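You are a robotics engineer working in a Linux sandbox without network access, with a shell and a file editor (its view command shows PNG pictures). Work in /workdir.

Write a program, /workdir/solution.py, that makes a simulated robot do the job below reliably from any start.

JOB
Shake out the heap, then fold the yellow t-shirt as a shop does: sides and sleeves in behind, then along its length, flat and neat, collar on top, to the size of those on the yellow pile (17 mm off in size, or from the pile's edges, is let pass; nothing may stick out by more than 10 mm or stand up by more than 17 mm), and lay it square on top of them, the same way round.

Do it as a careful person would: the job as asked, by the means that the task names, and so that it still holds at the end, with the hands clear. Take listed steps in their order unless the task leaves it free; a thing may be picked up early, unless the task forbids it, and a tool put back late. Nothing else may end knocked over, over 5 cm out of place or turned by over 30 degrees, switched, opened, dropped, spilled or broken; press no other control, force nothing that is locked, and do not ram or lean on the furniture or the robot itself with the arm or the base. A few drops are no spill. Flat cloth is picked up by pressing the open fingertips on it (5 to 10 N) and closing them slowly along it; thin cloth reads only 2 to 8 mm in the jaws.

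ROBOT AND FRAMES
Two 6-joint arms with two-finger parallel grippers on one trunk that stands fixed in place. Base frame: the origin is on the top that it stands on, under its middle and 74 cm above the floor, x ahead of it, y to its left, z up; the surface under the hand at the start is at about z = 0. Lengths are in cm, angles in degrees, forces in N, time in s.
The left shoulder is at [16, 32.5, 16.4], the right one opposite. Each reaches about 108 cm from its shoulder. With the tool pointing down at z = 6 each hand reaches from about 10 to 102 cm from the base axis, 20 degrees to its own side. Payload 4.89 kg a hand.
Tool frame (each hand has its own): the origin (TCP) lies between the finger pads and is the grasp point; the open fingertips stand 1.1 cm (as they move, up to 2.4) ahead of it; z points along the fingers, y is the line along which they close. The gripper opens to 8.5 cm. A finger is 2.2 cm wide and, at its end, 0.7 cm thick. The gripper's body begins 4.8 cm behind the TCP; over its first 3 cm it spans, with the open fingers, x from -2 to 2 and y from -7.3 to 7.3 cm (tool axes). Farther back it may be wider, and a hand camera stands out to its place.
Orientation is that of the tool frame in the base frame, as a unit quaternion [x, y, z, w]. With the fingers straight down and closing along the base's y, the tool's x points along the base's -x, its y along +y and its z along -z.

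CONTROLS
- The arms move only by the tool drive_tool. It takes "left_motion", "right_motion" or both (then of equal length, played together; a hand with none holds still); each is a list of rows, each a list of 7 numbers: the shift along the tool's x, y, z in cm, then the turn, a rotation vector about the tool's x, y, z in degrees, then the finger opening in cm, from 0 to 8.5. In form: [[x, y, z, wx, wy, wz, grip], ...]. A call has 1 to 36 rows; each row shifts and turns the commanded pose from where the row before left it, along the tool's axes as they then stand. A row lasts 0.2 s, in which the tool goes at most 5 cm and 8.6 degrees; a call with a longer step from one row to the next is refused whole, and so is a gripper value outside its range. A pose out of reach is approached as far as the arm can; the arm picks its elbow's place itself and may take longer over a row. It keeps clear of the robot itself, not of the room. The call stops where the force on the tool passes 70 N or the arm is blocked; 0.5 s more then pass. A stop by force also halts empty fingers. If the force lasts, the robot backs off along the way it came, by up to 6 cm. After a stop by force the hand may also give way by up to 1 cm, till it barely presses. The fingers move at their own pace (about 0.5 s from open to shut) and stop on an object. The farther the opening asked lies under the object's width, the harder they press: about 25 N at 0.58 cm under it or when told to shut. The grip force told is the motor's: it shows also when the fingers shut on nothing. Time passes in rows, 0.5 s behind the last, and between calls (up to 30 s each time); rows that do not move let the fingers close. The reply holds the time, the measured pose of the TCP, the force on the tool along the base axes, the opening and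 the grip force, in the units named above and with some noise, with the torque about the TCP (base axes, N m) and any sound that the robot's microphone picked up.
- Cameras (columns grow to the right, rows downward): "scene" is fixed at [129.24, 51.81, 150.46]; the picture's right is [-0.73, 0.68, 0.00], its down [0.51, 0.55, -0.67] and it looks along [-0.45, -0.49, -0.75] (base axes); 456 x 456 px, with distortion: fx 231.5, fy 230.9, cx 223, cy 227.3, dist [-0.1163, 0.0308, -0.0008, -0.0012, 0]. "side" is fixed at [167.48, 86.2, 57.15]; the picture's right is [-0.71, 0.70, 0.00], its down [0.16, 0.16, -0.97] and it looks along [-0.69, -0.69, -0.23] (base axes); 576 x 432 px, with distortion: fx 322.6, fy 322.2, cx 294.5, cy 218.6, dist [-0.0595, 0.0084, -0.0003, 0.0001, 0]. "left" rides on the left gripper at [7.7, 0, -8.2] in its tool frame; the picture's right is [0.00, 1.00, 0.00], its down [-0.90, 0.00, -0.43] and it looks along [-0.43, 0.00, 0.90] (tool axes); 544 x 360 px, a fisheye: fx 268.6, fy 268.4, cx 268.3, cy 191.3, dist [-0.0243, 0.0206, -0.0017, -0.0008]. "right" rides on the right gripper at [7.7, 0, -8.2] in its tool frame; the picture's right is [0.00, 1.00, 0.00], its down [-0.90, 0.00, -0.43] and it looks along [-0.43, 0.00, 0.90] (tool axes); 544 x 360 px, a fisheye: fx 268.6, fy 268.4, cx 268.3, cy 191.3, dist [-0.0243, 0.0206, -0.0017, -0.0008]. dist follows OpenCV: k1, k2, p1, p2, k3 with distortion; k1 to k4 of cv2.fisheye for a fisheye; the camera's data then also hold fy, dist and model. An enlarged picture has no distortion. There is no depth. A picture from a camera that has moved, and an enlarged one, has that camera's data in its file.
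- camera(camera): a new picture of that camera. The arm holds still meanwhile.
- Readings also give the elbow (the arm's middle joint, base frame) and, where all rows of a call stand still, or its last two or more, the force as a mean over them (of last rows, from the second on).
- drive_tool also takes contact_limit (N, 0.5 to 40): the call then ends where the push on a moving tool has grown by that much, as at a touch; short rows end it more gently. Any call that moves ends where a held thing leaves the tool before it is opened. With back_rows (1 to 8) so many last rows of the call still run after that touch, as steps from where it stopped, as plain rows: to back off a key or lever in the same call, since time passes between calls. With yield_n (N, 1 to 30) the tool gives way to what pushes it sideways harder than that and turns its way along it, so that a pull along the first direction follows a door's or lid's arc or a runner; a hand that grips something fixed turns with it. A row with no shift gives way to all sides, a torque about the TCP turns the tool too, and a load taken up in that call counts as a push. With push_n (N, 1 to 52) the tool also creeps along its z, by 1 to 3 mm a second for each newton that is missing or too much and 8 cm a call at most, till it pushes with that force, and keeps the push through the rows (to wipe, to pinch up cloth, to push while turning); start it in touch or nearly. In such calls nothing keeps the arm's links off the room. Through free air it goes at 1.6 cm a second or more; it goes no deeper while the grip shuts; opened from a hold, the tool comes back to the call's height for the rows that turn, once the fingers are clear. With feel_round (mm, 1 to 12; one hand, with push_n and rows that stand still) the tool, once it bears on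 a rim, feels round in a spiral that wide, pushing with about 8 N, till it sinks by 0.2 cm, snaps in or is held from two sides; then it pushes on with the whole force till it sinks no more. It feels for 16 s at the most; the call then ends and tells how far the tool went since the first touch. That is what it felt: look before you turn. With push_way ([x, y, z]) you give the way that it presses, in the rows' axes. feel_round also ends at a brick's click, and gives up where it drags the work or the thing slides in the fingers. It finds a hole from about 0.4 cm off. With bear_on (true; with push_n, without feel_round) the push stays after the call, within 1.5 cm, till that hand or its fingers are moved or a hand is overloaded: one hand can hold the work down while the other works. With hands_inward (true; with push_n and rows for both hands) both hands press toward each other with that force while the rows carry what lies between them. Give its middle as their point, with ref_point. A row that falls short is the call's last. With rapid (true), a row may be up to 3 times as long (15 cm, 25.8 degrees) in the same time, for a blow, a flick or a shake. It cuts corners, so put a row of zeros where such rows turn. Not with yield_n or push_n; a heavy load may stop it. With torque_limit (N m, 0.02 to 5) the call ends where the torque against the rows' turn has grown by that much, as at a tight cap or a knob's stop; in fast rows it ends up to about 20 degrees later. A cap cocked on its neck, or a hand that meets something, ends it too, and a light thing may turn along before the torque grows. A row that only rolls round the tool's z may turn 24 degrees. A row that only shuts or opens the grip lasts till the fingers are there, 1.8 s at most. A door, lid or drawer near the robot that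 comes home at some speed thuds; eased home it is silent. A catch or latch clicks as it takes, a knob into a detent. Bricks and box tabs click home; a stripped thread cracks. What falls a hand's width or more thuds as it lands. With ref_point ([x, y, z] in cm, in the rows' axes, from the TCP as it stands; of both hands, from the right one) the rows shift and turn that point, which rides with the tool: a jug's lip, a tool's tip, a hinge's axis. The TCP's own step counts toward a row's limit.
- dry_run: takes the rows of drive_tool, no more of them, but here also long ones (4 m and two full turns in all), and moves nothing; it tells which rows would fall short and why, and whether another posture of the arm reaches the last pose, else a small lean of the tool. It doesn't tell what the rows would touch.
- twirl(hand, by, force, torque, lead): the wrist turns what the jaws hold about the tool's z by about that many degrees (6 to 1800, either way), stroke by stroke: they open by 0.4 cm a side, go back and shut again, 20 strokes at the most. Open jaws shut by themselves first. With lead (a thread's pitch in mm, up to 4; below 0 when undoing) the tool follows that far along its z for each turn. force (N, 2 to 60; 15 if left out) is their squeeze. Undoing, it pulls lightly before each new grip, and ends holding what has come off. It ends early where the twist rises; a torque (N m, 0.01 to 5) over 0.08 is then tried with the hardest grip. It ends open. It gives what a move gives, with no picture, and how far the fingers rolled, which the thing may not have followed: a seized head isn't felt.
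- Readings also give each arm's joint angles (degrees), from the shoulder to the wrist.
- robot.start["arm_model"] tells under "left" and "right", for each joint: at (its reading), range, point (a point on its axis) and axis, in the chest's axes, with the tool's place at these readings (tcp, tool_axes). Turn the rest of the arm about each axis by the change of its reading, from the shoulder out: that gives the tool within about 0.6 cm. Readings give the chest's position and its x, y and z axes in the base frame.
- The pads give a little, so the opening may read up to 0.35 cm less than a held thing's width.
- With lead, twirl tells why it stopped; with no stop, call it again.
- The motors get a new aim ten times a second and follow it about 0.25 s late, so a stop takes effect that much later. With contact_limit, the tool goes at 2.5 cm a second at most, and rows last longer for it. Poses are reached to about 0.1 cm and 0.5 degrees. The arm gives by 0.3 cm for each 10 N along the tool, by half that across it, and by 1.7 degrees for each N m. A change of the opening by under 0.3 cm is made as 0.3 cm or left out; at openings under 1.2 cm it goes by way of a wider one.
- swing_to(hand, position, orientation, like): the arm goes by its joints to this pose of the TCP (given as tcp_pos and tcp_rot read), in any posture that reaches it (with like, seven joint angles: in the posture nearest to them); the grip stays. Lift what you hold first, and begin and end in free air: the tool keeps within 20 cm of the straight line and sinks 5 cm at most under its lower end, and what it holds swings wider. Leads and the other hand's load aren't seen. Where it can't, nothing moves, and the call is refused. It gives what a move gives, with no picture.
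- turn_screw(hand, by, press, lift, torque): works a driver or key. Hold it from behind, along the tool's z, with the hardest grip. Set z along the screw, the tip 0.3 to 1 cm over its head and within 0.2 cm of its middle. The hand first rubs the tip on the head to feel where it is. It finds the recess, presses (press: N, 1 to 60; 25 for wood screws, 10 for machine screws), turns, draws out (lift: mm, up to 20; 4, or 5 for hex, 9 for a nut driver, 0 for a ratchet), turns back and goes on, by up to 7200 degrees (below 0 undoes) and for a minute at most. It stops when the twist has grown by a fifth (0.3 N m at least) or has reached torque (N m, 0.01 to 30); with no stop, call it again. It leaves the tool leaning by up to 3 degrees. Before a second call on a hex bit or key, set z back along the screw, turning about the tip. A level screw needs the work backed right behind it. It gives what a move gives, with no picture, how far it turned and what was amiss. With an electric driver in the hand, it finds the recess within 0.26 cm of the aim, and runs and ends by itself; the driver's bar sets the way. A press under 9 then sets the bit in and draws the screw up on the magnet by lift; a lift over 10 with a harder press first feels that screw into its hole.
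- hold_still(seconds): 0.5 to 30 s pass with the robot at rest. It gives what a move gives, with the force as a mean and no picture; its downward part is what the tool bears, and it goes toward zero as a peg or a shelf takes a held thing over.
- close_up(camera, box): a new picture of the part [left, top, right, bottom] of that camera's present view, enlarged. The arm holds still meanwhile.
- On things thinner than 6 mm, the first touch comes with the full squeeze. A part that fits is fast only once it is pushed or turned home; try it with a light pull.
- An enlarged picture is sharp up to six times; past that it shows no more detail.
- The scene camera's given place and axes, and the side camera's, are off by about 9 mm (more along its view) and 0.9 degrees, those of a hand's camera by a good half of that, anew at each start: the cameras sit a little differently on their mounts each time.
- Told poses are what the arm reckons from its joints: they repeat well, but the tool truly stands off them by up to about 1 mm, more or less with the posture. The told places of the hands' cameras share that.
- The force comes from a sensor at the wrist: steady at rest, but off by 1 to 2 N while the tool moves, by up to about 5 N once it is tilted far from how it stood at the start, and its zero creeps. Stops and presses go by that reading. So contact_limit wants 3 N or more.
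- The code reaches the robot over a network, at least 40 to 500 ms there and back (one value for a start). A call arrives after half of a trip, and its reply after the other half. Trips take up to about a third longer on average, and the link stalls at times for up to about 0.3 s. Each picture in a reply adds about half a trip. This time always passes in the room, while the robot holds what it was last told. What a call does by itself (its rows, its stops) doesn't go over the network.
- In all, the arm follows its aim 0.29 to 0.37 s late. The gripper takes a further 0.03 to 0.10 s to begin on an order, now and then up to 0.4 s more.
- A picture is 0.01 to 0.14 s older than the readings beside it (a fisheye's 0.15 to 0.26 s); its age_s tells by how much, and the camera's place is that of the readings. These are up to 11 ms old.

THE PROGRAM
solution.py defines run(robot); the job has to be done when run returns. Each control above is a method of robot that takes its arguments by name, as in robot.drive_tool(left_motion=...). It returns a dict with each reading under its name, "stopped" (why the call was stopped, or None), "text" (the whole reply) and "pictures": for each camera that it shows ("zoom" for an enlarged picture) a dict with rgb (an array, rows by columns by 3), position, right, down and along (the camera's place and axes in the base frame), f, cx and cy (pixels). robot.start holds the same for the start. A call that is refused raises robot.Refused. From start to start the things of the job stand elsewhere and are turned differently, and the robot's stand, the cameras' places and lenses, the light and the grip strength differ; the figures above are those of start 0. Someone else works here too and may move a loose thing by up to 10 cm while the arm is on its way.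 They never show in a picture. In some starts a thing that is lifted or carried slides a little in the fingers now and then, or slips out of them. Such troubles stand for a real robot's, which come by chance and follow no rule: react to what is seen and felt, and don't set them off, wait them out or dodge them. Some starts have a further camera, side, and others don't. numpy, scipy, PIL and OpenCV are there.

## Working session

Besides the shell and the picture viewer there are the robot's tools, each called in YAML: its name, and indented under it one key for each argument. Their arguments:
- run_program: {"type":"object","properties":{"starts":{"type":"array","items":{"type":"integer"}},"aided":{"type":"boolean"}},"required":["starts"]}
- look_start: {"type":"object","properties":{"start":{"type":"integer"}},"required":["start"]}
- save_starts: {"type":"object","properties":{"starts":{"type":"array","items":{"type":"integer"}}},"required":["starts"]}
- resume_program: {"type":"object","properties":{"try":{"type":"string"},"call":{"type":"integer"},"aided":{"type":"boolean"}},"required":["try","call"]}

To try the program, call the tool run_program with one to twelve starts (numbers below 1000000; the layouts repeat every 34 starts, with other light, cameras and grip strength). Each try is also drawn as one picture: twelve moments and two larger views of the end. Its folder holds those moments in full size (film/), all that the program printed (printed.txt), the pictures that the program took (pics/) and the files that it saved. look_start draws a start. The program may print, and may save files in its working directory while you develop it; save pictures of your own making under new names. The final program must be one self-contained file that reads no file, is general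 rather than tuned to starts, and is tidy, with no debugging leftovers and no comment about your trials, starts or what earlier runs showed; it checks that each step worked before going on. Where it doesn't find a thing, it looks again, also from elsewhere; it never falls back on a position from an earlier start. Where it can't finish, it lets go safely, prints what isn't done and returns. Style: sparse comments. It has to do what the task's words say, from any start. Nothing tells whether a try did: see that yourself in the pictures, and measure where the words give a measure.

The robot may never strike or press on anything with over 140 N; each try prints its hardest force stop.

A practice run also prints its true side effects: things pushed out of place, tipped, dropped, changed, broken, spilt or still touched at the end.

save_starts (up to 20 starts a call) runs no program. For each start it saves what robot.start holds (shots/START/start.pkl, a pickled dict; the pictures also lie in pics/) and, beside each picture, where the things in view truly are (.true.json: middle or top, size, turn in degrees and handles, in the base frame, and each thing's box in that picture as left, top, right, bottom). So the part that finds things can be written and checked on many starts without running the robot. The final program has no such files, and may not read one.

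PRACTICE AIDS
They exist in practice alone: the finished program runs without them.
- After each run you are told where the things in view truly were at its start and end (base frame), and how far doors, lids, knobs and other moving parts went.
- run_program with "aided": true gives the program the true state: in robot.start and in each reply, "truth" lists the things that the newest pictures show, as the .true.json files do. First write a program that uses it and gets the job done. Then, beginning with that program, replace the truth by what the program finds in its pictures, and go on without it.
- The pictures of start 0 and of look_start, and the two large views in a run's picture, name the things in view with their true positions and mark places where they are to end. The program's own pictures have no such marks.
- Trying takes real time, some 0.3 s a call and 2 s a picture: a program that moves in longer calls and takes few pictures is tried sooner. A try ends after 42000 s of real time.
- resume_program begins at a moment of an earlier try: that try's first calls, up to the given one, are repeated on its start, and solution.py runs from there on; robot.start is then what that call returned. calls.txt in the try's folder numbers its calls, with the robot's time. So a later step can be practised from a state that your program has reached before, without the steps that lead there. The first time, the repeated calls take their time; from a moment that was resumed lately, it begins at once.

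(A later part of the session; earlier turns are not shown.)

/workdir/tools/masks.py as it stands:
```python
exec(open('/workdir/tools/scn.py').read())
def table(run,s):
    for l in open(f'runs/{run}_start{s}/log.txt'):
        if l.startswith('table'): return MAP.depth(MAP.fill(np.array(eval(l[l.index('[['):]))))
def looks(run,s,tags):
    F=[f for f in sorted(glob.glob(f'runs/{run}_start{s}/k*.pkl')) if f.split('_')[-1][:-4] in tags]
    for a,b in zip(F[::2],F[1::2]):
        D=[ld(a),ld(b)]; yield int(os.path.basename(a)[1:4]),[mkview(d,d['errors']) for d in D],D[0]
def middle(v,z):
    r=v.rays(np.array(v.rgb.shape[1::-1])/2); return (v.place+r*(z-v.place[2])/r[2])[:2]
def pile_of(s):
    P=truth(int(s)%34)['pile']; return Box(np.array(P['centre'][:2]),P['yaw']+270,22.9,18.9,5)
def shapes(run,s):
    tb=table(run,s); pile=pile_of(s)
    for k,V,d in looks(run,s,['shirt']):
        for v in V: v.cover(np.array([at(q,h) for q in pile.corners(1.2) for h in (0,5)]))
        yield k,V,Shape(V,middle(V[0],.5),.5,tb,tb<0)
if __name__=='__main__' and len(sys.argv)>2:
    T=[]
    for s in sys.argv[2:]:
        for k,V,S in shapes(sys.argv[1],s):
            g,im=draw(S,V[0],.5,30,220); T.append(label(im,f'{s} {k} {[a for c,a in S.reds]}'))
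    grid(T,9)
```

```bash
cd /workdir; export OMP_NUM_THREADS=1; python tools/fin.py 014 4 17 10 7; cp view/g.png view/a14_fin1.png; python tools/fin.py 014 2 14 29; cp view/g.png view/a14_fin2.png; for s in 4 17 10 7 2 14 29; do echo "=== $s"; awk '/^hem fold/{p=1} p' runs/014_start$s/log.txt | grep -v "^press\|^shape" | cut -c1-210; done
```

```text
4 34 relief p10/50/90/99 [5.5 7.4 8.  8.4]
17 30 relief p10/50/90/99 [5.7 7.5 8.1 8.5]
10 34 relief p10/50/90/99 [ 6.4  7.4 10.8 11.8]
7 40 relief p10/50/90/99 [7.  7.6 8.1 8.4]
2 30 relief p10/50/90/99 [ 6.8  7.9  8.5 10.9]
2 38 relief p10/50/90/99 [ 7.4  8.1  8.6 11.8]
14 32 relief p10/50/90/99 [7.1 7.7 8.4 8.8]
14 40 relief p10/50/90/99 [7.1 7.9 8.6 8.7]
29 34 relief p10/50/90/99 [ 7.6  8.4  9.  10.3]
29 42 relief p10/50/90/99 [7.  7.6 7.9 8.2]
=== 4
hem fold 0.8 [[[58.1, 24.0, 2.4, -59.4, -5.1, 8.6, 0.0], [65.5, 11.5, 2.4, 120.6, 5.1, -8.6, 0.0]]] [[24.5, 4.1, 4.3, -59.4, -30.9, -6.7, 0.0], [32.1, -8.3, 4.4, 120.6, -16.4, -21.3, 0.0]]
pinched t=312.4 real=3765 l:[58.11, 23.85, 2.77] F[-1.0, -1.7, 7.1] w0.29 r:[65.53, 11.58, 2.83] F[-2.3, -1.1, 8.4] w0.55 
moved t=317.0 real=3965 l:[24.41, 4.17, 4.03] F[-1.0, -0.6, 0.0] w0.29 r:[31.99, -8.28, 4.22] F[-1.3, 1.5, 1.3] w0.31 
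released t=320.8 real=4121 l:[21.07, 1.85, 9.33] F[-0.9, -0.5, -1.1] w1.44 r:[28.49, -10.19, 9.46] F[-0.7, 1.0, 0.4] w1.39 
    25 hemfold [[25.6, -0.4, 0.6], [28.4, -5.0, 0.5], [33.0, 3.6, 2.1], [35.7, 4.2, 1.1]] [27.0, -4.0, 0.2] 0.27 3.8 real=4124
    26 shirt [[25.6, -0.4, 0.6], [28.4, -5.0, 0.5], [33.0, 3.6, 2.1], [35.7, 4.2, 1.1]] [27.0, -4.0, 0.2] 0.27 3.8 real=4140
    27 shirt [[25.6, -0.4, 0.6], [28.4, -5.0, 0.5], [33.0, 3.6, 2.1], [35.7, 4.2, 1.1]] [27.0, -4.0, 0.2] 0.27 3.8 real=4154
box [25.9 -3.1] [29.8 21.9 18.7]
    28 pile [[25.6, -0.4, 0.6], [28.4, -5.0, 0.5], [33.0, 3.6, 2.1], [35.7, 4.2, 1.1]] [27.0, -4.0, 0.2] 0.27 3.8 real=4170
    29 pile [[25.6, -0.4, 0.6], [28.4, -5.0, 0.5], [33.0, 3.6, 2.1], [35.7, 4.2, 1.1]] [27.0, -4.0, 0.2] 0.27 3.8 real=4188
as_pile 4.437309272587299 0.09600752405822277 0.9180757649258212 (18.260311126708984, 22.2114200592041) [([28.1, 35.8], np.float64(28.5)), ([38.9, 37.8], np.float64(27.8))] 0.0
pile [34.81 38.38] [150.46  22.65  18.39   5.04   7.59]
stack [25.9 -3.1] [29.8 21.9 18.7] 34.8 [[[39.7, 13.5, 2.8, -60.2, 4.5, 8.3, 0.0], [47.3, 0.3, 2.8, 119.8, 11.9, -4.7, 0.0]]] [[31.6, 48.1, 9.1, -119.5, 3.8, -13.6, 0.0], [25.8, 35.7, 8.6, 60.5, 39.7, -11.0, 0.
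scoop hold 1.0
pinched t=356.6 real=4551 l:[38.01, 12.51, 2.95] F[2.0, -0.4, 6.9] w0.79 r:[45.56, -0.72, 3.06] F[1.0, 2.1, 7.1] w0.84 
moved t=358.6 real=4618 l:[33.12, 9.92, 12.06] F[-0.3, -0.5, -1.0] w0.72 r:[40.71, -3.35, 12.0] F[-1.1, 0.8, -0.6] w0.77 
    30 lifted [[25.3, -0.5, 0.5], [28.3, -5.2, 0.4], [32.0, 3.1, 2.6], [34.7, 3.6, 3.1]] [26.8, -4.1, 0.2] 0.18 12.5 real=4636
    31 lifted [[25.3, -0.5, 0.5], [28.3, -5.2, 0.4], [32.0, 3.1, 2.6], [34.7, 3.6, 3.1]] [26.8, -4.1, 0.2] 0.18 12.5 real=4660
moved t=364.2 real=4774 l:[53.73, 36.48, 27.86] F[-0.8, -0.9, -0.9] w0.72 r:[46.12, 23.38, 27.9] F[-0.6, 0.4, 0.0] w0.77 
    32 hang [[49.6, 33.8, 8.2], [48.2, 27.1, 8.3], [49.7, 32.3, 15.4], [51.0, 30.8, 17.4]] [50.1, 28.5, 5.8] 0.08 28.3 real=4784
moved t=368.8 real=4902 l:[31.68, 48.11, 9.15] F[1.4, -1.2, 1.3] w0.72 r:[26.0, 35.75, 8.68] F[0.1, -1.5, 1.2] w0.77 
    33 laid [[43.5, 37.6, 5.9], [38.8, 31.3, 6.3], [36.6, 39.5, 6.1], [34.6, 39.9, 7.3]] [42.7, 32.3, 5.1] 0.24 8.9 real=4920
released t=373.0 real=5058 l:[28.83, 49.89, 14.04] F[1.4, -0.8, -1.9] w1.75 r:[22.18, 37.47, 13.55] F[-2.9, 0.1, -2.2] w1.68 
    34 final [[41.0, 38.9, 6.0], [36.1, 32.6, 6.3], [34.0, 40.8, 6.1], [32.0, 41.3, 7.2]] [40.0, 33.4, 5.1] 0.27 8.5 real=5132
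    35 final [[41.0, 38.9, 6.0], [36.1, 32.6, 6.3], [34.0, 40.8, 6.1], [32.0, 41.3, 7.2]] [40.0, 33.4, 5.1] 0.27 8.5 real=5145
    36 end [[41.0, 38.9, 6.0], [36.1, 32.6, 6.3], [34.0, 40.8, 6.1], [32.0, 41.3, 7.2]] [40.0, 33.4, 5.1] 0.27 8.5 real=5148
TROUBLE the folded shirt is out of reach
=== 17
hem fold 1.7 [[[64.1, -5.7, 2.4, -118.1, 4.7, 8.8, 0.0], [57.3, -18.4, 2.4, 61.9, -2.4, -4.4, 0.0]]] [[30.9, 12.1, 4.6, -118.1, -8.5, 15.9, 0.0], [23.5, -0.6, 4.3, 61.9, -31.2, 5.3, 0.0]]
pinched t=221.7 real=2691 l:[64.14, -5.7, 2.91] F[-2.7, 1.2, 8.9] w0.43 r:[57.44, -18.45, 2.84] F[0.2, 1.3, 10.4] w0.68 
moved t=226.0 real=2829 l:[30.84, 12.21, 4.34] F[-0.5, 0.6, 1.0] w0.4 r:[23.46, -0.43, 4.09] F[-0.3, 1.0, 1.6] w0.4 
released t=229.5 real=2918 l:[27.1, 13.81, 9.47] F[-0.4, 0.5, -0.7] w1.27 r:[20.1, 1.21, 9.57] F[-0.1, 1.0, 0.4] w1.49 
    21 hemfold [[24.3, 10.5, 6.6], [22.6, 2.8, 0.5], [30.9, 0.3, 1.8], [34.0, 1.8, 0.7]] [23.9, 5.9, 0.2] 0.26 8.8 real=2922
    22 shirt [[25.2, 11.5, 0.5], [22.6, 2.8, 0.5], [30.9, 0.2, 1.8], [34.0, 1.8, 0.7]] [23.9, 5.9, 0.2] 0.27 4.4 real=3011
    23 shirt [[25.2, 11.5, 0.5], [22.6, 2.8, 0.5], [30.9, 0.2, 1.8], [34.0, 1.8, 0.7]] [23.9, 5.9, 0.2] 0.27 4.4 real=3022
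box [23.6  7.6] [335.4  22.   18.2]
    24 pile [[25.2, 11.5, 0.5], [22.6, 2.8, 0.5], [30.9, 0.2, 1.8], [34.0, 1.8, 0.7]] [23.9, 5.9, 0.2] 0.27 4.4 real=3036
    25 pile [[25.2, 11.5, 0.5], [22.6, 2.8, 0.5], [30.9, 0.2, 1.8], [34.0, 1.8, 0.7]] [23.9, 5.9, 0.2] 0.27 4.4 real=3045
as_pile 4.451593015342951 0.06830895505845547 0.9184439562543396 (22.522930145263672, 18.530363082885742) [([41.3, -46.0], np.float64(31.0)), ([55.1, -40.2], np.float64(10.7))] 0.0
pile [ 44.41 -43.71] [197.64  22.74  18.99   5.05   2.98]
stack [23.6  7.6] [335.4  22.   18.2] 10.9 [[[45.2, 5.9, 2.8, -114.6, 11.4, 5.8, 0.0], [39.0, -7.6, 2.8, 65.4, 3.1, -12.4, 0.0]]] [[34.8, -39.4, 9.3, -72.4, 3.2, 6.3, 0.0], [38.4, -52.8, 9.2, 107.6, -9.5, -3.0,
scoop hold 1.0
pinched t=272.7 real=3277 l:[43.42, 6.71, 3.09] F[0.3, -1.2, 5.8] w0.78 r:[37.4, -6.74, 2.99] F[3.6, 0.8, 9.3] w0.84 
moved t=274.5 real=3351 l:[38.24, 8.89, 12.1] F[-1.3, 0.2, -0.4] w0.71 r:[32.25, -4.29, 12.13] F[0.4, -0.2, -0.6] w0.78 
    26 lifted [[25.0, 11.8, 0.3], [22.1, 2.8, 0.5], [30.1, 0.6, 2.7], [33.3, 2.1, 2.8]] [23.7, 6.0, 0.2] 0.18 12.6 real=3356
    27 lifted [[25.0, 11.8, 0.3], [22.1, 2.8, 0.5], [30.1, 0.6, 2.7], [33.3, 2.1, 2.8]] [23.7, 6.0, 0.2] 0.18 12.6 real=3365
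moved t=280.8 real=3579 l:[58.53, -30.97, 27.94] F[-0.5, -0.3, -1.9] w0.68 r:[63.17, -45.26, 27.92] F[-0.3, 0.3, -0.1] w0.78 
    28 hang [[59.2, -34.4, 7.3], [61.0, -44.6, 8.0], [61.4, -42.5, 15.5], [62.0, -38.6, 17.7]] [63.0, -39.7, 6.6] 0.09 28.4 real=3584
moved t=284.5 real=3713 l:[34.87, -39.49, 9.22] F[0.7, -0.4, 1.0] w0.68 r:[38.29, -52.87, 9.28] F[0.4, 0.8, 0.4] w0.78 
    29 laid [[51.9, -36.3, 5.5], [54.2, -47.7, 5.5], [46.7, -47.8, 6.5], [44.2, -44.6, 7.8]] [54.7, -42.9, 5.2] 0.25 9.5 real=3720
released t=288.1 real=3833 l:[31.39, -40.48, 14.42] F[-1.0, 1.3, -0.6] w1.71 r:[34.67, -53.65, 14.65] F[0.1, -0.2, -0.7] w1.71 
    30 final [[50.8, -38.0, 5.5], [52.1, -50.0, 5.5], [44.6, -49.3, 6.4], [42.4, -46.1, 7.7]] [53.0, -45.2, 5.2] 0.27 8.5 real=3864
    31 final [[50.8, -38.0, 5.5], [52.1, -50.0, 5.5], [44.6, -49.3, 6.4], [42.4, -46.1, 7.7]] [53.0, -45.2, 5.2] 0.27 8.5 real=3878
    32 end [[50.8, -38.0, 5.5], [52.1, -50.0, 5.5], [44.6, -49.3, 6.4], [42.4, -46.1, 7.7]] [53.0, -45.2, 5.2] 0.27 8.5 real=3880
TROUBLE the folded shirt is out of reach
=== 10
hem fold 2.8 [[[8.7, 15.1, 2.4, 31.0, -4.3, -2.6, 0.0], [21.6, 22.9, 2.5, 391.0, 17.1, 10.3, 0.0]]] [[27.0, -15.7, 4.5, 31.0, -0.8, -18.0, 0.0], [40.4, -8.5, 4.2, 391.0, 35.2, -19.7, 0.0]]
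pinched t=251.1 real=2993 l:[8.74, 14.94, 2.74] F[-0.3, -1.0, 6.8] w0.24 r:[21.63, 22.85, 2.97] F[0.7, 0.2, 4.4] w0.28 
moved t=255.4 real=3108 l:[26.89, -15.64, 4.46] F[-1.2, 0.8, 1.3] w0.24 r:[40.39, -8.46, 4.16] F[-0.9, 0.0, 0.2] w0.24 
released t=258.1 real=3181 l:[29.27, -19.23, 9.48] F[-0.8, 0.9, 0.8] w1.4 r:[42.61, -12.33, 9.07] F[0.2, 0.6, -0.3] w1.4 
    25 hemfold [[31.4, -16.9, 1.2], [38.1, -10.6, 1.8], [26.7, -10.7, 1.8], [32.6, -5.5, 0.7]] [38.0, -15.1, 0.2] 0.28 4.3 real=3188
    26 shirt [[31.4, -16.9, 1.2], [38.1, -10.6, 1.8], [26.7, -10.7, 1.8], [32.6, -5.5, 0.7]] [38.0, -15.1, 0.2] 0.28 4.3 real=3205
    27 shirt [[31.4, -16.9, 1.2], [38.1, -10.6, 1.8], [26.7, -10.7, 1.8], [32.6, -5.5, 0.7]] [38.0, -15.1, 0.2] 0.28 4.3 real=3216
box [ 36.5 -16.3] [120.9  22.9  19.1]
    28 pile [[31.4, -16.9, 1.2], [38.1, -10.6, 1.8], [26.7, -10.7, 1.8], [32.6, -5.5, 0.7]] [38.0, -15.1, 0.2] 0.28 4.3 real=3233
    29 pile [[31.4, -16.9, 1.2], [38.1, -10.6, 1.8], [26.7, -10.7, 1.8], [32.6, -5.5, 0.7]] [38.0, -15.1, 0.2] 0.28 4.3 real=3243
as_pile 4.22383283264935 0.11981144919991493 0.9217428456659745 (18.55145263671875, 22.260080337524414) [([46.3, 30.3], np.float64(29.7)), ([34.4, 39.5], np.float64(17.0))] 0.0
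pile [42.32 31.96] [318.11  22.69  18.87   4.82   2.86]
stack [ 36.5 -16.3] [120.9  22.9  19.1] 13.5 [[[42.0, -10.3, 2.8, -149.1, 12.7, -1.7, 0.0], [28.6, -18.3, 2.8, 30.9, -0.2, -9.4, 0.0]]] [[41.1, 43.4, 9.1, -131.9, 3.0, 10.8, 0.0], [31.6, 31.9, 9.0, 48.1, 10.8, 
scoop sym 1.0
pinched t=290.5 real=3496 l:[42.16, -10.38, 2.95] F[-2.9, 2.5, 13.0] w0.64 r:[28.74, -18.25, 2.95] F[-2.4, 2.2, 15.9] w0.36 
moved t=292.3 real=3555 l:[38.94, -5.62, 11.9] F[-0.5, -0.4, -0.6] w0.48 r:[25.72, -13.7, 12.06] F[-0.3, -0.5, 0.9] w0.36 
    30 lifted [[28.5, -13.2, 11.5], [35.9, -7.1, 10.2], [27.3, -11.2, 3.5], [33.4, -6.2, 2.1]] [37.2, -9.8, 7.3] 0.22 11.8 real=3561
    31 lifted [[28.5, -13.2, 11.5], [35.9, -7.0, 10.2], [27.3, -11.2, 3.5], [33.4, -6.2, 2.1]] [37.2, -9.8, 7.3] 0.22 11.8 real=3568
moved t=297.1 real=3669 l:[60.39, 26.13, 27.74] F[-0.7, -0.1, 0.4] w0.48 r:[50.03, 14.45, 27.78] F[-0.9, -0.1, 0.7] w0.36 
    32 hang [[52.6, 15.8, 27.2], [57.9, 23.6, 25.9], [59.2, 16.9, 15.6], [56.6, 22.2, 15.8]] [61.3, 24.0, 23.0] 0.13 27.6 real=3674
moved t=300.9 real=3775 l:[40.98, 43.39, 9.17] F[0.7, -1.1, 1.4] w0.48 r:[31.54, 31.85, 9.1] F[1.1, -0.1, 0.2] w0.36 
    33 laid [[33.5, 32.8, 8.0], [38.1, 41.0, 7.4], [38.6, 29.2, 6.6], [43.2, 32.3, 6.8]] [43.0, 40.7, 7.0] 0.24 12.3 real=3783
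released t=305.0 real=3975 l:[37.94, 45.84, 14.41] F[-0.5, 0.7, 0.2] w1.76 r:[29.04, 34.42, 13.95] F[0.5, -0.2, -0.6] w1.76 
    34 final [[30.9, 34.3, 6.7], [37.1, 41.6, 6.5], [38.3, 29.3, 6.5], [43.2, 32.3, 6.8]] [43.0, 40.8, 7.5] 0.26 12.1 real=3993
    35 final [[30.9, 34.3, 6.7], [37.1, 41.6, 6.5], [38.3, 29.3, 6.5], [43.2, 32.3, 6.8]] [43.0, 40.8, 7.5] 0.26 12.1 real=4004
    36 end [[30.9, 34.3, 6.7], [37.1, 41.6, 6.5], [38.3, 29.3, 6.5], [43.2, 32.3, 6.8]] [43.0, 40.8, 7.5] 0.26 12.1 real=4006
TROUBLE the folded shirt is out of reach
=== 7
hem fold 8.2 [[[22.4, 23.6, 2.4, 0.4, 5.0, 0.0, 0.0], [37.7, 23.7, 2.4, 180.4, 10.0, 0.1, 0.0]]] [[22.1, -12.7, 4.4, 0.4, -9.9, -20.1, 0.0], [37.9, -12.2, 4.6, 180.4, 10.1, -9.9, 0.0]]
pinched t=274.0 real=3024 l:[22.85, 23.51, 2.91] F[-0.4, -1.0, 9.1] w0.77 r:[38.17, 23.95, 7.01] F[-1.2, 2.5, 2.9] w0.0 
    27 shirt [[27.7, 24.5, 1.6], [32.9, 24.0, 1.2], [26.2, -7.9, 1.9], [32.5, -7.8, 0.7]] [30.4, -17.4, 0.2] 0.54 3.2 real=3111
    28 shirt [[27.7, 24.5, 1.6], [32.9, 24.0, 1.2], [26.2, -7.9, 1.9], [32.5, -7.8, 0.7]] [30.4, -17.4, 0.2] 0.54 3.2 real=3122
    29 shirt [[27.7, 24.5, 1.6], [32.9, 24.0, 1.2], [26.2, -7.9, 1.9], [32.5, -7.8, 0.7]] [30.4, -17.4, 0.2] 0.54 3.2 real=3144
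    30 shirt [[27.7, 24.5, 1.6], [32.9, 24.0, 1.2], [26.2, -7.9, 1.9], [32.5, -7.8, 0.7]] [30.4, -17.4, 0.2] 0.54 3.2 real=3157
box [ 30. -18.] [89.9 42.8 18.8]
hem fold 7.6 [[[22.3, 23.7, 2.4, -0.1, 5.0, -0.0, 0.0], [37.8, 23.7, 2.4, 179.9, 10.0, -0.0, 0.0]]] [[21.6, -12.0, 4.4, -0.1, -10.0, -20.0, 0.0], [37.7, -11.6, 4.6, 179.9, 10.0, -10.0, 0.0]]
pinched t=323.6 real=3443 l:[22.7, 23.58, 2.92] F[-0.5, -1.2, 6.6] w0.7 r:[38.19, 23.55, 3.43] F[-1.4, -1.0, 1.9] w0.19 
moved t=327.9 real=3550 l:[21.46, -11.91, 4.06] F[-0.2, 0.5, 1.5] w0.35 r:[37.7, -11.68, 4.54] F[-0.3, 0.6, -0.3] w0.19 
released t=331.6 real=3637 l:[21.88, -15.49, 9.52] F[0.3, 0.0, -0.4] w1.41 r:[37.88, -15.35, 9.72] F[-0.3, 0.5, -1.4] w1.44 
    31 hemfold [[27.1, -14.3, 1.7], [32.9, -13.2, 2.5], [26.2, -7.5, 1.5], [32.5, -7.8, 0.7]] [30.4, -17.4, 0.2] 0.29 4.0 real=3639
    32 shirt [[27.1, -14.3, 1.7], [32.9, -13.2, 2.5], [26.2, -7.5, 1.5], [32.5, -7.8, 0.7]] [30.4, -17.4, 0.2] 0.29 4.0 real=3662
    33 shirt [[27.1, -14.3, 1.7], [32.9, -13.2, 2.5], [26.2, -7.5, 1.5], [32.5, -7.8, 0.7]] [30.4, -17.4, 0.2] 0.29 4.0 real=3672
box [ 29.8 -18. ] [88.8 22.9 19. ]
    34 pile [[27.1, -14.3, 1.7], [32.9, -13.2, 2.5], [26.2, -7.5, 1.5], [32.5, -7.8, 0.7]] [30.4, -17.4, 0.2] 0.29 4.0 real=3685
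    35 pile [[27.1, -14.3, 1.7], [32.9, -13.2, 2.5], [26.2, -7.5, 1.5], [32.5, -7.8, 0.7]] [30.4, -17.4, 0.2] 0.29 4.0 real=3695
as_pile 4.228778416290879 0.07808310724794865 0.9201970753496371 (18.290611267089844, 22.793699264526367) [([45.0, 36.2], np.float64(31.4)), ([33.9, 34.1], np.float64(17.4))] 0.0
pile [41.68 38.37] [305.22  23.21  18.58   4.83   3.5 ]
stack [ 29.8 -18. ] [88.8 22.9 19. ] 16.3 [[[38.1, -15.8, 2.8, -1.2, 24.8, -8.5, 0.0], [22.1, -15.4, 2.8, -1.2, 4.8, -8.1, 0.0]]] [[43.8, 48.9, 9.1, 35.2, 19.2, 7.5, 0.0], [31.0, 39.9, 9.0, 35.2, 2.9, -4.1, 0.0
scoop scoop 0.5
pinched t=368.4 real=3969 l:[38.32, -14.16, 2.8] F[-0.6, -2.1, 6.1] w0.67 r:[22.21, -13.84, 2.83] F[1.0, -1.4, 8.8] w0.83 
moved t=370.5 real=4095 l:[37.57, -8.14, 12.52] F[-0.4, 0.7, -0.6] w0.61 r:[21.67, -7.8, 12.19] F[-0.2, 0.2, -0.9] w0.58 
    36 lifted [[26.8, -6.7, 11.2], [32.7, -6.7, 9.9], [26.1, -5.8, 4.2], [32.5, -6.7, 3.5]] [30.3, -9.2, 10.5] 0.2 11.5 real=4109
    37 lifted [[26.8, -6.7, 11.2], [32.7, -6.7, 9.9], [26.1, -5.8, 4.2], [32.5, -6.7, 3.5]] [30.3, -9.2, 10.5] 0.2 11.5 real=4130
moved t=376.1 real=4386 l:[57.98, 28.37, 28.31] F[0.0, 0.2, -0.3] w0.38 r:[45.04, 19.22, 28.08] F[-0.3, 0.6, -1.0] w0.51 
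    38 hang [[48.5, 23.3, 26.6], [53.2, 26.5, 25.3], [48.6, 21.8, 18.7], [54.5, 24.4, 18.8]] [52.8, 23.2, 26.4] 0.09 27.3 real=4398
moved t=380.4 real=4561 l:[43.87, 48.99, 9.23] F[0.2, -0.3, 1.6] w0.38 r:[30.85, 39.93, 9.2] F[1.0, -0.4, 0.0] w0.58 
    39 laid [[33.7, 44.3, 6.7], [40.2, 47.1, 5.8], [38.2, 36.9, 6.5], [42.9, 41.2, 7.1]] [38.3, 44.0, 7.9] 0.24 8.7 real=4572
released t=385.1 real=4710 l:[41.41, 52.66, 14.46] F[-0.9, 1.0, -0.4] w1.73 r:[29.4, 42.69, 14.02] F[0.3, 0.7, -2.6] w1.79 
    40 final [[33.7, 45.0, 6.1], [40.1, 46.8, 5.6], [38.0, 37.0, 6.5], [42.7, 41.3, 7.2]] [36.2, 47.4, 5.1] 0.27 8.4 real=4725
    41 final [[33.7, 45.0, 6.1], [40.1, 46.8, 5.6], [38.0, 37.0, 6.5], [42.7, 41.3, 7.2]] [36.2, 47.4, 5.1] 0.27 8.4 real=4737
    42 end [[33.7, 45.0, 6.1], [40.1, 46.8, 5.6], [38.0, 37.0, 6.5], [42.7, 41.3, 7.2]] [36.2, 47.4, 5.1] 0.27 8.4 real=4739
TROUBLE the folded shirt is out of reach
=== 2
hem fold 1.1 [[[59.9, 4.1, 2.4, -90.8, 0.1, 10.0, 0.0], [59.7, -9.9, 2.4, 89.2, -0.1, -10.0, 0.0]]] [[21.5, 4.6, 4.3, -90.8, -29.9, 10.4, 0.0], [21.5, -9.1, 4.4, 89.2, -25.1, -4.6, 0.0]]
pinched t=249.7 real=3002 l:[60.01, 4.03, 2.85] F[-0.4, -0.8, 8.8] w0.25 r:[59.8, -9.85, 2.91] F[-0.5, 1.5, 11.2] w0.47 
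moved t=254.2 real=3138 l:[21.4, 4.81, 4.14] F[-0.8, -1.9, 0.9] w0.25 r:[21.45, -9.17, 4.21] F[-0.9, 0.1, 1.3] w0.25 
released t=257.9 real=3241 l:[17.69, 4.92, 9.47] F[-0.7, -0.7, 0.0] w1.44 r:[17.22, -9.06, 9.29] F[-1.0, 0.2, -0.6] w1.23 
    21 hemfold [[20.8, -0.6, 0.5], [20.7, -5.7, 0.6], [28.0, -7.2, 1.6], [28.7, 3.3, 1.4]] [19.4, -2.4, 0.2] 0.26 3.7 real=3243
    22 shirt [[20.8, -0.6, 0.5], [20.7, -5.7, 0.6], [28.0, -7.2, 1.6], [28.7, 3.3, 1.4]] [19.4, -2.4, 0.2] 0.26 3.7 real=3257
< truncated lines 137-142 >
...52   5.06   2.94]
stack [18.7 -2.3] [-1.6 22.3 18.6] 12.6 [[[21.3, 5.3, 2.8, -91.6, -7.7, 10.2, 0.0], [20.8, -9.9, 2.8, 88.4, -8.1, -4.8, 0.0]]] [[41.3, -38.9, 9.0, -88.6, 24.5, 20.6, 0.0], [42.0, -54.4, 8.8, 91.4, 35.2, -9.1, 0
scoop scoop 1.0
pinched t=290.0 real=3500 l:[22.29, 5.17, 2.92] F[-1.9, -0.8, 2.7] w1.23 r:[21.93, -9.79, 2.95] F[0.6, 0.1, 3.0] w1.37 stopped in row 6 (left hand): the force on the tool passed its limit at 77 N (the readings 
moved t=292.1 real=3577 l:[28.55, 4.91, 12.11] F[0.2, 0.0, -0.2] w0.51 r:[28.14, -10.24, 12.03] F[-0.8, 1.0, -0.9] w0.76 
    26 lifted [[26.4, -0.2, 10.6], [27.1, -5.7, 11.6], [30.7, -7.3, 5.1], [30.4, 3.0, 3.8]] [26.3, -2.8, 10.3] 0.19 12.4 real=3590
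    27 lifted [[26.4, -0.2, 10.6], [27.1, -5.7, 11.6], [30.7, -7.3, 5.1], [30.4, 3.0, 3.8]] [26.3, -2.8, 10.3] 0.19 12.4 real=3605
moved t=298.0 real=3740 l:[17.06, -39.19, 27.25] F[-0.1, 1.6, -1.9] w0.47 r:[18.0, -53.64, 26.91] F[1.5, 1.9, -0.5] w0.72 
    28 hang [[14.4, -44.9, 27.2], [15.7, -50.1, 26.0], [17.3, -52.9, 18.6], [16.3, -42.5, 19.3]] [14.6, -47.8, 26.4] 0.09 28.0 real=3752
moved t=302.1 real=3987 l:[41.32, -38.87, 8.94] F[-0.8, 0.0, -1.1] w0.47 r:[42.0, -54.36, 8.76] F[-1.0, 0.5, 1.3] w0.76 
    29 laid [[39.0, -44.3, 8.7], [41.5, -49.7, 8.9], [33.7, -51.9, 6.1], [34.2, -41.6, 6.1]] [39.2, -46.9, 8.3] 0.23 9.4 real=4019
released t=305.6 real=4189 l:[45.62, -38.37, 14.36] F[-0.4, 1.0, -1.5] w1.73 r:[46.44, -54.21, 14.3] F[1.2, 1.4, -1.9] w1.67 
    30 final [[44.1, -44.0, 6.6], [44.6, -48.9, 5.9], [35.5, -52.5, 6.1], [34.7, -41.9, 6.2]] [43.1, -46.5, 5.6] 0.26 8.8 real=4226
    31 final [[44.1, -44.0, 6.6], [44.6, -48.9, 5.9], [35.5, -52.5, 6.1], [34.7, -41.9, 6.2]] [43.1, -46.5, 5.6] 0.26 8.8 real=4246
    32 end [[44.1, -44.0, 6.6], [44.6, -48.9, 5.9], [35.5, -52.5, 6.1], [34.7, -41.9, 6.2]] [43.1, -46.5, 5.6] 0.26 8.8 real=4249
stack [ 44.3 -46.7] [181.4  22.2  18.6] 11.8 [[[41.7, -39.0, 7.9, -88.6, 7.6, 15.2, 0.0], [42.1, -54.4, 7.9, 91.4, 8.2, -9.8, 0.0]]] [[41.3, -39.0, 9.1, -88.6, 24.5, 20.6, 0.0], [42.0, -54.2, 8.9, 91.4, 35.2, -
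scoop hold 1.0
pinched t=335.4 real=4781 l:[39.72, -39.04, 7.59] F[2.4, 0.5, 5.9] w0.68 r:[40.21, -54.5, 8.03] F[4.2, 1.0, 7.0] w0.72 
moved t=337.6 real=4850 l:[34.49, -39.38, 17.07] F[0.0, -0.3, -0.1] w0.68 r:[34.96, -54.1, 17.03] F[0.1, 1.3, -1.0] w0.68 
    34 lifted [[37.0, -43.1, 15.4], [36.9, -49.6, 14.7], [32.8, -52.4, 8.7], [32.4, -41.8, 10.2]] [37.1, -47.2, 16.2] 0.18 19.2 real=4865
    35 lifted [[37.0, -43.1, 15.4], [36.9, -49.6, 14.7], [32.8, -52.4, 8.7], [32.4, -41.8, 10.2]] [37.1, -47.2, 16.2] 0.18 19.2 real=4884
moved t=341.4 real=4983 l:[17.58, -39.28, 27.02] F[0.3, 0.6, -3.6] w0.65 r:[17.46, -53.33, 26.83] F[0.7, 1.7, -0.4] w0.68 
    36 hang [[18.6, -43.3, 25.0], [17.6, -50.2, 23.7], [15.5, -52.8, 19.3], [15.6, -42.3, 21.8]] [18.3, -47.5, 25.1] 0.08 28.5 real=4993
moved t=345.6 real=5165 l:[41.25, -39.0, 8.97] F[-0.2, 0.7, -2.0] w0.65 r:[42.03, -54.14, 8.69] F[0.7, 1.8, -1.1] w0.65 
    37 laid [[43.1, -42.8, 6.8], [41.5, -48.8, 6.5], [34.1, -51.8, 6.3], [35.3, -41.4, 6.2]] [43.2, -46.6, 7.3] 0.23 10.4 real=5189
released t=349.4 real=5269 l:[45.75, -38.47, 14.39] F[-0.8, 0.7, -0.9] w1.67 r:[46.45, -54.08, 14.31] F[1.6, 0.6, -1.2] w1.67 
    38 final [[44.7, -44.0, 4.7], [42.5, -48.9, 6.3], [35.4, -51.8, 6.5], [36.8, -41.1, 6.0]] [44.1, -46.7, 4.1] 0.24 8.8 real=5297
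    39 final [[44.7, -44.0, 4.7], [42.5, -48.9, 6.3], [35.4, -51.8, 6.5], [36.8, -41.1, 6.0]] [44.1, -46.7, 4.1] 0.24 8.8 real=5309
    40 end [[44.7, -44.0, 4.7], [42.5, -48.9, 6.3], [35.4, -51.8, 6.5], [36.8, -41.1, 6.0]] [44.1, -46.7, 4.1] 0.24 8.8 real=5310
=== 14
hem fold 0.9 [[[61.0, 2.9, 2.4, -92.7, 0.5, 10.0, 0.0], [60.3, -11.3, 2.4, 87.3, -0.5, -10.0, 0.0]]] [[23.3, 4.7, 4.3, -92.7, -29.5, 11.4, 0.0], [22.8, -9.3, 4.4, 87.3, -25.2, -3.8, 0.0]]
pinched t=271.8 real=3443 l:[60.95, 2.85, 2.88] F[-1.9, -1.9, 9.6] w0.47 r:[60.3, -11.3, 2.86] F[-2.4, 0.8, 10.8] w0.47 
moved t=276.1 real=3554 l:[23.3, 4.71, 4.1] F[-0.7, -2.8, 0.9] w0.25 r:[22.79, -9.4, 4.07] F[2.0, -0.3, -0.1] w0.4 
released t=279.7 real=3638 l:[19.23, 4.9, 9.38] F[-1.1, -2.0, 0.2] w1.41 r:[18.61, -9.15, 9.48] F[1.9, -0.4, -0.9] w1.41 
    23 hemfold [[22.6, 0.3, 2.5], [22.5, -5.6, 1.8], [31.3, -8.6, 1.4], [29.0, -2.0, 2.2]] [19.5, -2.0, 0.2] 0.27 4.6 real=3641
    24 shirt [[22.6, 0.3, 2.5], [22.5, -5.6, 1.8], [31.3, -8.6, 1.4], [29.0, -2.0, 2.2]] [19.5, -2.0, 0.2] 0.27 4.6 real=3654
    25 shirt [[22.6, 0.3, 2.5], [22.5, -5.6, 1.8], [31.3, -8.6, 1.4], [29.0, -2.0, 2.2]] [19.5, -2.0, 0.2] 0.27 4.6 real=3665
box [19.2 -2.3] [357.7  22.7  18. ]
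    26 pile [[22.6, 0.3, 2.5], [22.5, -5.6, 1.8], [31.3, -8.6, 1.4], [29.0, -2.0, 2.2]] [19.5, -2.0, 0.2] 0.27 4.6 real=3679
    27 pile [[22.6, 0.3, 2.5], [22.5, -5.6, 1.8], [31.3, -8.6, 1.4], [29.0, -2.0, 2.2]] [19.5, -2.0, 0.2] 0.27 4.6 real=3691
as_pile 4.451373320072889 0.0641188770532608 0.9217118606937291 (22.195470809936523, 18.418376922607422) [([32.3, -53.0], np.float64(29.0)), ([45.1, -45.4], np.float64(17.2))] 0.0
pile [ 35.24 -49.99] [204.46  22.71  18.84   5.05   2.82]
stack [19.2 -2.3] [357.7  22.7  18. ] 8.3 [[[21.8, 4.9, 2.8, -92.3, -7.6, 10.3, 0.0], [21.2, -9.7, 2.8, 87.7, -8.2, -4.7, 0.0]]] [[40.2, -39.9, 8.9, -65.5, 27.7, 23.6, 0.0], [46.2, -53.0, 8.8, 114.5, 36.0, 5.4,
scoop hold 1.0
pinched t=307.4 real=3876 l:[23.88, 4.67, 3.11] F[-3.7, -0.3, 10.9] w0.72 r:[23.4, -9.69, 2.94] F[-2.0, 1.6, 11.5] w0.72 
moved t=309.1 real=4012 l:[29.11, 4.53, 12.1] F[-0.6, -0.9, -0.9] w0.61 r:[28.66, -10.17, 12.16] F[0.1, 0.1, 0.3] w0.68 
    28 lifted [[28.7, 0.4, 11.3], [29.0, -6.3, 11.1], [32.7, -8.8, 3.1], [31.6, -2.2, 4.9]] [27.6, -2.1, 9.5] 0.18 11.8 real=4024
    29 lifted [[28.7, 0.4, 11.3], [29.0, -6.3, 11.1], [32.6, -8.8, 3.1], [31.6, -2.2, 4.9]] [27.6, -2.1, 9.5] 0.18 11.8 real=4042
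moved t=315.1 real=4355 l:[18.12, -49.75, 26.8] F[1.4, -0.3, 0.7] w0.47 r:[23.49, -62.61, 27.28] F[-1.9, 3.5, -2.2] w0.68 
    30 hang [[18.7, -54.1, 26.8], [21.4, -59.6, 25.8], [21.4, -63.3, 16.1], [19.0, -56.7, 18.6]] [17.8, -57.0, 26.0] 0.08 26.9 real=4365
moved t=318.7 real=4523 l:[40.22, -39.9, 8.89] F[-0.3, 0.1, 1.1] w0.47 r:[46.24, -52.94, 8.86] F[-3.0, 1.8, -0.2] w0.68 
    31 laid [[41.2, -43.9, 8.2], [44.1, -49.5, 7.8], [36.3, -56.3, 6.5], [35.4, -49.5, 5.4]] [40.7, -46.8, 8.1] 0.24 8.7 real=4532
released t=321.2 real=4602 l:[44.24, -37.89, 14.18] F[0.3, 0.3, 0.3] w1.77 r:[50.22, -51.26, 14.25] F[-2.3, 2.2, -1.1] w1.67 
    32 final [[42.5, -43.7, 6.3], [44.9, -49.1, 6.0], [36.2, -56.3, 6.5], [35.4, -49.5, 5.4]] [43.8, -45.3, 6.1] 0.26 8.7 real=4615
    33 final [[42.5, -43.7, 6.3], [44.9, -49.1, 6.0], [36.2, -56.3, 6.5], [35.4, -49.5, 5.4]] [43.8, -45.3, 6.1] 0.26 8.7 real=4629
    34 end [[42.5, -43.7, 6.3], [44.9, -49.1, 6.0], [36.2, -56.3, 6.5], [35.4, -49.5, 5.4]] [43.8, -45.3, 6.1] 0.26 8.7 real=4630
stack [ 45.4 -45.4] [204.5  22.3  18. ] 7.7 [[[40.2, -39.6, 7.9, -65.5, 1.1, 17.0, 0.0], [46.3, -53.0, 7.9, 114.5, 11.4, -5.8, 0.0]]] [[41.2, -39.6, 8.9, -65.5, 27.7, 23.6, 0.0], [47.1, -52.4, 8.9, 114.5, 36.0,
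scoop sym 1.0
pinched t=344.4 real=4874 l:[40.42, -39.61, 7.92] F[2.7, -1.0, 12.5] w0.68 r:[46.46, -53.11, 7.81] F[0.4, 2.1, 19.0] w0.8 
moved t=346.1 real=4938 l:[35.34, -41.94, 16.66] F[-0.3, -0.6, -0.8] w0.44 r:[41.07, -55.07, 17.11] F[0.1, 0.3, 0.3] w0.65 
    36 lifted [[38.1, -45.4, 14.9], [40.6, -50.8, 15.1], [36.6, -56.3, 7.4], [36.3, -49.1, 6.9]] [40.5, -46.8, 16.1] 0.2 19.1 real=4943
    37 lifted [[38.1, -45.4, 14.9], [40.6, -50.8, 15.1], [36.6, -56.3, 7.4], [36.3, -49.1, 6.9]] [40.5, -46.8, 16.1] 0.2 19.1 real=4950
moved t=348.9 real=5012 l:[18.13, -49.86, 27.21] F[1.5, 0.2, 0.5] w0.44 r:[23.45, -62.58, 27.52] F[-1.2, 2.8, -1.7] w0.65 
    38 hang [[19.2, -54.2, 25.5], [21.2, -59.6, 25.5], [21.7, -63.2, 16.2], [20.6, -56.0, 16.6]] [22.0, -55.6, 25.3] 0.09 28.0 real=5018
moved t=353.5 real=5175 l:[41.21, -39.69, 8.8] F[-0.2, -0.4, 0.7] w0.44 r:[46.89, -52.52, 8.69] F[-2.4, 2.1, -0.3] w0.65 
    39 laid [[42.3, -43.9, 6.3], [44.8, -49.0, 6.3], [36.8, -56.1, 6.6], [33.2, -50.6, 5.4]] [45.1, -45.3, 5.9] 0.26 9.4 real=5184
released t=356.9 real=5266 l:[45.19, -37.56, 14.26] F[0.6, -0.5, -0.1] w1.77 r:[50.99, -50.59, 14.24] F[-2.1, 1.9, -1.0] w1.73 
    40 final [[42.3, -43.7, 6.1], [45.1, -48.9, 5.7], [36.7, -56.1, 6.5], [33.2, -50.6, 5.4]] [44.9, -45.2, 5.1] 0.27 8.5 real=5279
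    41 final [[42.3, -43.7, 6.1], [45.1, -48.9, 5.7], [36.7, -56.1, 6.5], [33.2, -50.6, 5.4]] [44.9, -45.2, 5.1] 0.27 8.5 real=5289
    42 end [[42.3, -43.7, 6.1], [45.1, -48.9, 5.7], [36.7, -56.1, 6.5], [33.2, -50.6, 5.4]] [44.9, -45.2, 5.1] 0.27 8.5 real=5291
=== 29
hem fold 1.1 [[[64.1, -6.6, 2.4, -118.6, 4.8, 8.8, 0.0], [57.0, -19.7, 2.4, 61.4, -4.8, -8.8, 0.0]]] [[32.1, 10.8, 4.5, -118.6, -12.8, 18.4, 0.0], [24.6, -2.0, 4.3, 61.4, -31.1, 5.6, 0.0]]
pinched t=220.2 real=2644 l:[64.15, -6.65, 2.86] F[-1.5, 0.9, 10.0] w0.28 r:[57.04, -19.63, 2.88] F[-2.4, 2.0, 10.2] w0.53 
moved t=224.3 real=2772 l:[31.99, 10.87, 4.36] F[0.3, 0.1, 1.0] w0.25 r:[24.56, -1.96, 3.95] F[0.3, 2.0, 0.2] w0.28 
released t=228.2 real=2867 l:[28.58, 12.63, 9.48] F[0.0, -0.2, 0.0] w1.49 r:[21.18, -0.2, 9.46] F[-0.1, 2.0, -0.5] w1.24 
    21 hemfold [[31.6, 7.2, 2.2], [26.4, 2.0, 2.1], [34.2, 4.2, 1.0], [31.3, -2.0, 1.6]] [24.4, 5.8, 0.3] 0.28 4.5 real=2869
    22 shirt [[31.6, 7.2, 2.2], [26.4, 2.0, 2.1], [34.2, 4.2, 1.0], [31.3, -2.0, 1.6]] [24.4, 5.8, 0.3] 0.28 4.5 real=2881
    23 shirt [[31.6, 7.2, 2.2], [26.4, 2.0, 2.1], [34.2, 4.2, 1.0], [31.3, -2.0, 1.6]] [24.4, 5.8, 0.3] 0.28 4.5 real=2891
box [24.2  6.6] [330.9  23.4  18.7]
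    24 pile [[31.6, 7.2, 2.2], [26.4, 2.0, 2.1], [34.2, 4.2, 1.0], [31.3, -2.0, 1.6]] [24.4, 5.8, 0.3] 0.28 4.5 real=2906
    25 pile [[31.6, 7.2, 2.2], [26.4, 2.0, 2.1], [34.2, 4.2, 1.0], [31.3, -2.0, 1.6]] [24.4, 5.8, 0.3] 0.28 4.5 real=2915
as_pile 4.47650461550802 0.09503521490842104 0.9199501606587571 (22.213302612304688, 18.505386352539062) [([39.7, -50.6], np.float64(29.6)), ([53.0, -44.0], np.float64(17.2))] 0.0
pile [ 42.91 -47.95] [201.07  22.68  18.82   5.08   2.91]
stack [24.2  6.6] [330.9  23.4  18.7] 2.4 [[[30.0, 12.1, 2.8, -119.1, -2.1, 12.6, 0.0], [22.5, -1.3, 2.8, 60.9, -11.9, -4.9, 0.0]]] [[49.2, -37.1, 8.8, -68.9, 25.5, 31.2, 0.0], [54.7, -51.4, 8.9, 111.1, 36.3, 3
scoop sym 1.0
pinched t=255.0 real=3129 l:[30.23, 12.05, 2.94] F[2.8, -0.4, 13.3] w0.37 r:[22.7, -1.18, 2.93] F[0.6, 0.4, 10.3] w0.78 
moved t=256.7 real=3193 l:[34.51, 9.4, 11.93] F[0.5, -0.1, 0.6] w0.12 r:[27.28, -3.88, 12.04] F[-0.6, 0.3, -0.3] w0.37 
    26 lifted [[31.0, 7.0, 5.4], [29.6, 0.3, 10.0], [33.1, 4.1, 2.7], [31.5, -2.3, 3.7]] [26.8, 1.3, 7.1] 0.23 10.8 real=3197
    27 lifted [[31.0, 7.0, 5.4], [29.6, 0.3, 10.0], [33.1, 4.1, 2.7], [31.5, -2.3, 3.7]] [26.8, 1.3, 7.1] 0.23 10.8 real=3203
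NOT LIFTED ['F', 'sym', 'scoop']
moved t=258.5 real=3260 l:[29.47, 12.25, 4.31] F[1.0, 0.1, 1.3] w0.12 r:[22.15, -0.84, 4.18] F[-0.3, 0.2, 0.2] w0.37 
put back t=260.8 real=3313 l:[25.67, 14.29, 10.24] F[0.3, -0.1, 0.0] w1.77 r:[18.43, 1.1, 10.31] F[-0.9, 0.3, -0.3] w1.71 
    28 shirt [[29.3, 8.7, 2.3], [24.4, 3.2, 1.7], [32.2, 5.2, 1.2], [29.2, -0.9, 1.5]] [22.4, 5.5, 0.2] 0.27 4.5 real=3323
    29 shirt [[29.3, 8.7, 2.3], [24.4, 3.2, 1.7], [32.2, 5.2, 1.2], [29.2, -0.9, 1.5]] [22.4, 5.5, 0.2] 0.27 4.5 real=3333
box [23.3  7.7] [330.3  22.3  19. ]
stack [23.3  7.7] [330.3  22.3  19. ] 2.4 [[[29.2, 13.3, 2.8, -119.7, -2.0, 12.7, 0.0], [21.5, -0.3, 2.8, 60.3, -11.9, -4.7, 0.0]]] [[48.2, -37.3, 8.8, -68.9, 25.5, 31.2, 0.0], [53.8, -51.9, 8.9, 111.1, 36.3, 3
scoop hold 1.0
pinched t=279.4 real=3550 l:[31.11, 12.13, 2.91] F[-0.7, 0.8, 7.4] w0.43 r:[23.33, -1.25, 3.1] F[-1.9, 2.0, 10.0] w0.71 
moved t=281.1 real=3618 l:[35.55, 9.41, 12.14] F[0.3, 0.2, 0.0] w0.4 r:[27.97, -3.77, 12.14] F[-1.1, 0.1, -0.8] w0.65 
    30 lifted [[34.7, 5.9, 10.8], [30.3, -0.2, 11.2], [34.2, 4.1, 5.8], [31.1, -2.0, 4.9]] [27.5, 1.5, 10.4] 0.2 12.4 real=3622
    31 lifted [[34.7, 5.9, 10.8], [30.3, -0.2, 11.2], [34.2, 4.1, 5.8], [31.1, -2.0, 4.9]] [27.5, 1.5, 10.4] 0.2 12.3 real=3629
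moved t=286.8 real=3773 l:[25.05, -46.19, 27.79] F[0.8, 0.2, 1.3] w0.4 r:[29.94, -60.43, 27.94] F[0.7, -0.2, 0.0] w0.65 
    32 hang [[26.6, -49.5, 26.6], [28.3, -57.0, 26.4], [25.8, -52.2, 21.1], [28.6, -58.5, 19.7]] [25.4, -58.0, 26.0] 0.1 28.2 real=3779
moved t=290.6 real=3987 l:[48.11, -37.2, 8.73] F[0.5, 0.0, 1.9] w0.4 r:[53.72, -51.81, 8.79] F[-0.7, -2.9, 0.0] w0.65 
    33 laid [[49.4, -40.8, 7.6], [52.0, -47.8, 7.9], [44.7, -45.0, 7.0], [46.1, -51.9, 6.1]] [49.4, -48.0, 9.0] 0.23 10.3 real=4000
released t=293.6 real=4149 l:[52.16, -35.63, 14.21] F[0.7, -0.2, 1.6] w1.71 r:[57.9, -50.32, 14.31] F[0.1, -2.5, -0.6] w1.64 
    34 final [[50.1, -41.1, 6.4], [52.8, -47.4, 5.7], [44.6, -44.9, 6.9], [46.0, -52.0, 6.2]] [53.0, -46.0, 7.2] 0.25 10.4 real=4162
    35 final [[50.1, -41.1, 6.4], [52.8, -47.4, 5.7], [44.6, -44.9, 6.9], [46.0, -52.0, 6.2]] [53.0, -46.0, 7.2] 0.25 10.4 real=4178
    36 end [[50.1, -41.1, 6.4], [52.8, -47.4, 5.7], [44.6, -44.9, 6.9], [46.0, -52.0, 6.2]] [53.0, -46.0, 7.2] 0.25 10.4 real=4179
stack [ 53.3 -43.9] [201.1  22.3  18.7] 2.5 [[[48.3, -37.6, 7.9, -68.9, 2.1, 16.9, 0.0], [53.9, -51.9, 7.9, 111.1, 11.1, -6.5, 0.0]]] [[48.3, -37.6, 8.9, -68.9, 25.5, 31.2, 0.0], [53.7, -51.8, 8.9, 111.1, 36.3,
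scoop scoop 1.0
pinched t=318.6 real=4764 l:[47.21, -38.06, 7.22] F[2.4, -0.1, 5.7] w0.81 r:[52.75, -52.48, 7.44] F[1.5, -1.8, 9.4] w0.59 
moved t=321.3 real=4854 l:[41.36, -40.35, 17.11] F[0.1, 0.5, -0.2] w0.43 r:[46.7, -54.47, 17.17] F[-0.4, -0.4, -0.2] w0.53 
    38 lifted [[44.2, -44.2, 14.8], [46.1, -49.7, 15.2], [41.3, -46.4, 10.0], [44.0, -53.1, 9.2]] [46.6, -49.1, 17.8] 0.18 19.7 real=4858
    39 lifted [[44.2, -44.2, 14.8], [46.1, -49.7, 15.2], [41.3, -46.4, 10.0], [44.0, -53.1, 9.2]] [46.5, -49.1, 17.8] 0.18 19.7 real=4863
moved t=324.1 real=4946 l:[25.06, -46.62, 27.59] F[1.4, -0.2, 1.6] w0.43 r:[29.81, -60.35, 27.86] F[1.4, -0.1, -0.3] w0.53 
    40 hang [[26.8, -50.9, 25.2], [28.4, -56.4, 25.4], [25.6, -52.6, 18.5], [28.7, -58.7, 17.5]] [30.3, -55.2, 26.8] 0.08 29.9 real=4951
moved t=328.6 real=5102 l:[48.15, -37.55, 8.84] F[0.1, -0.1, 2.1] w0.43 r:[53.74, -51.91, 8.79] F[-0.4, -2.8, -0.2] w0.53 
    41 laid [[49.2, -42.3, 6.3], [51.5, -47.7, 6.3], [42.9, -45.4, 6.7], [44.2, -52.3, 6.1]] [53.4, -46.2, 7.9] 0.26 11.0 real=5109
released t=332.4 real=5236 l:[52.41, -35.73, 14.23] F[0.5, -0.5, 1.4] w1.67 r:[57.91, -50.21, 14.26] F[-0.2, -2.5, -0.9] w1.67 
    42 final [[49.2, -42.3, 5.7], [51.7, -47.5, 5.6], [42.9, -45.4, 6.7], [44.2, -52.4, 6.3]] [53.4, -45.8, 4.2] 0.27 8.5 real=5251
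    43 final [[49.2, -42.3, 5.7], [51.7, -47.5, 5.6], [42.9, -45.4, 6.7], [44.2, -52.4, 6.3]] [53.4, -45.8, 4.2] 0.27 8.5 real=5262
    44 end [[49.2, -42.3, 5.7], [51.7, -47.5, 5.6], [42.9, -45.4, 6.7], [44.2, -52.4, 6.3]] [53.4, -45.8, 4.2] 0.27 8.5 real=5263
```

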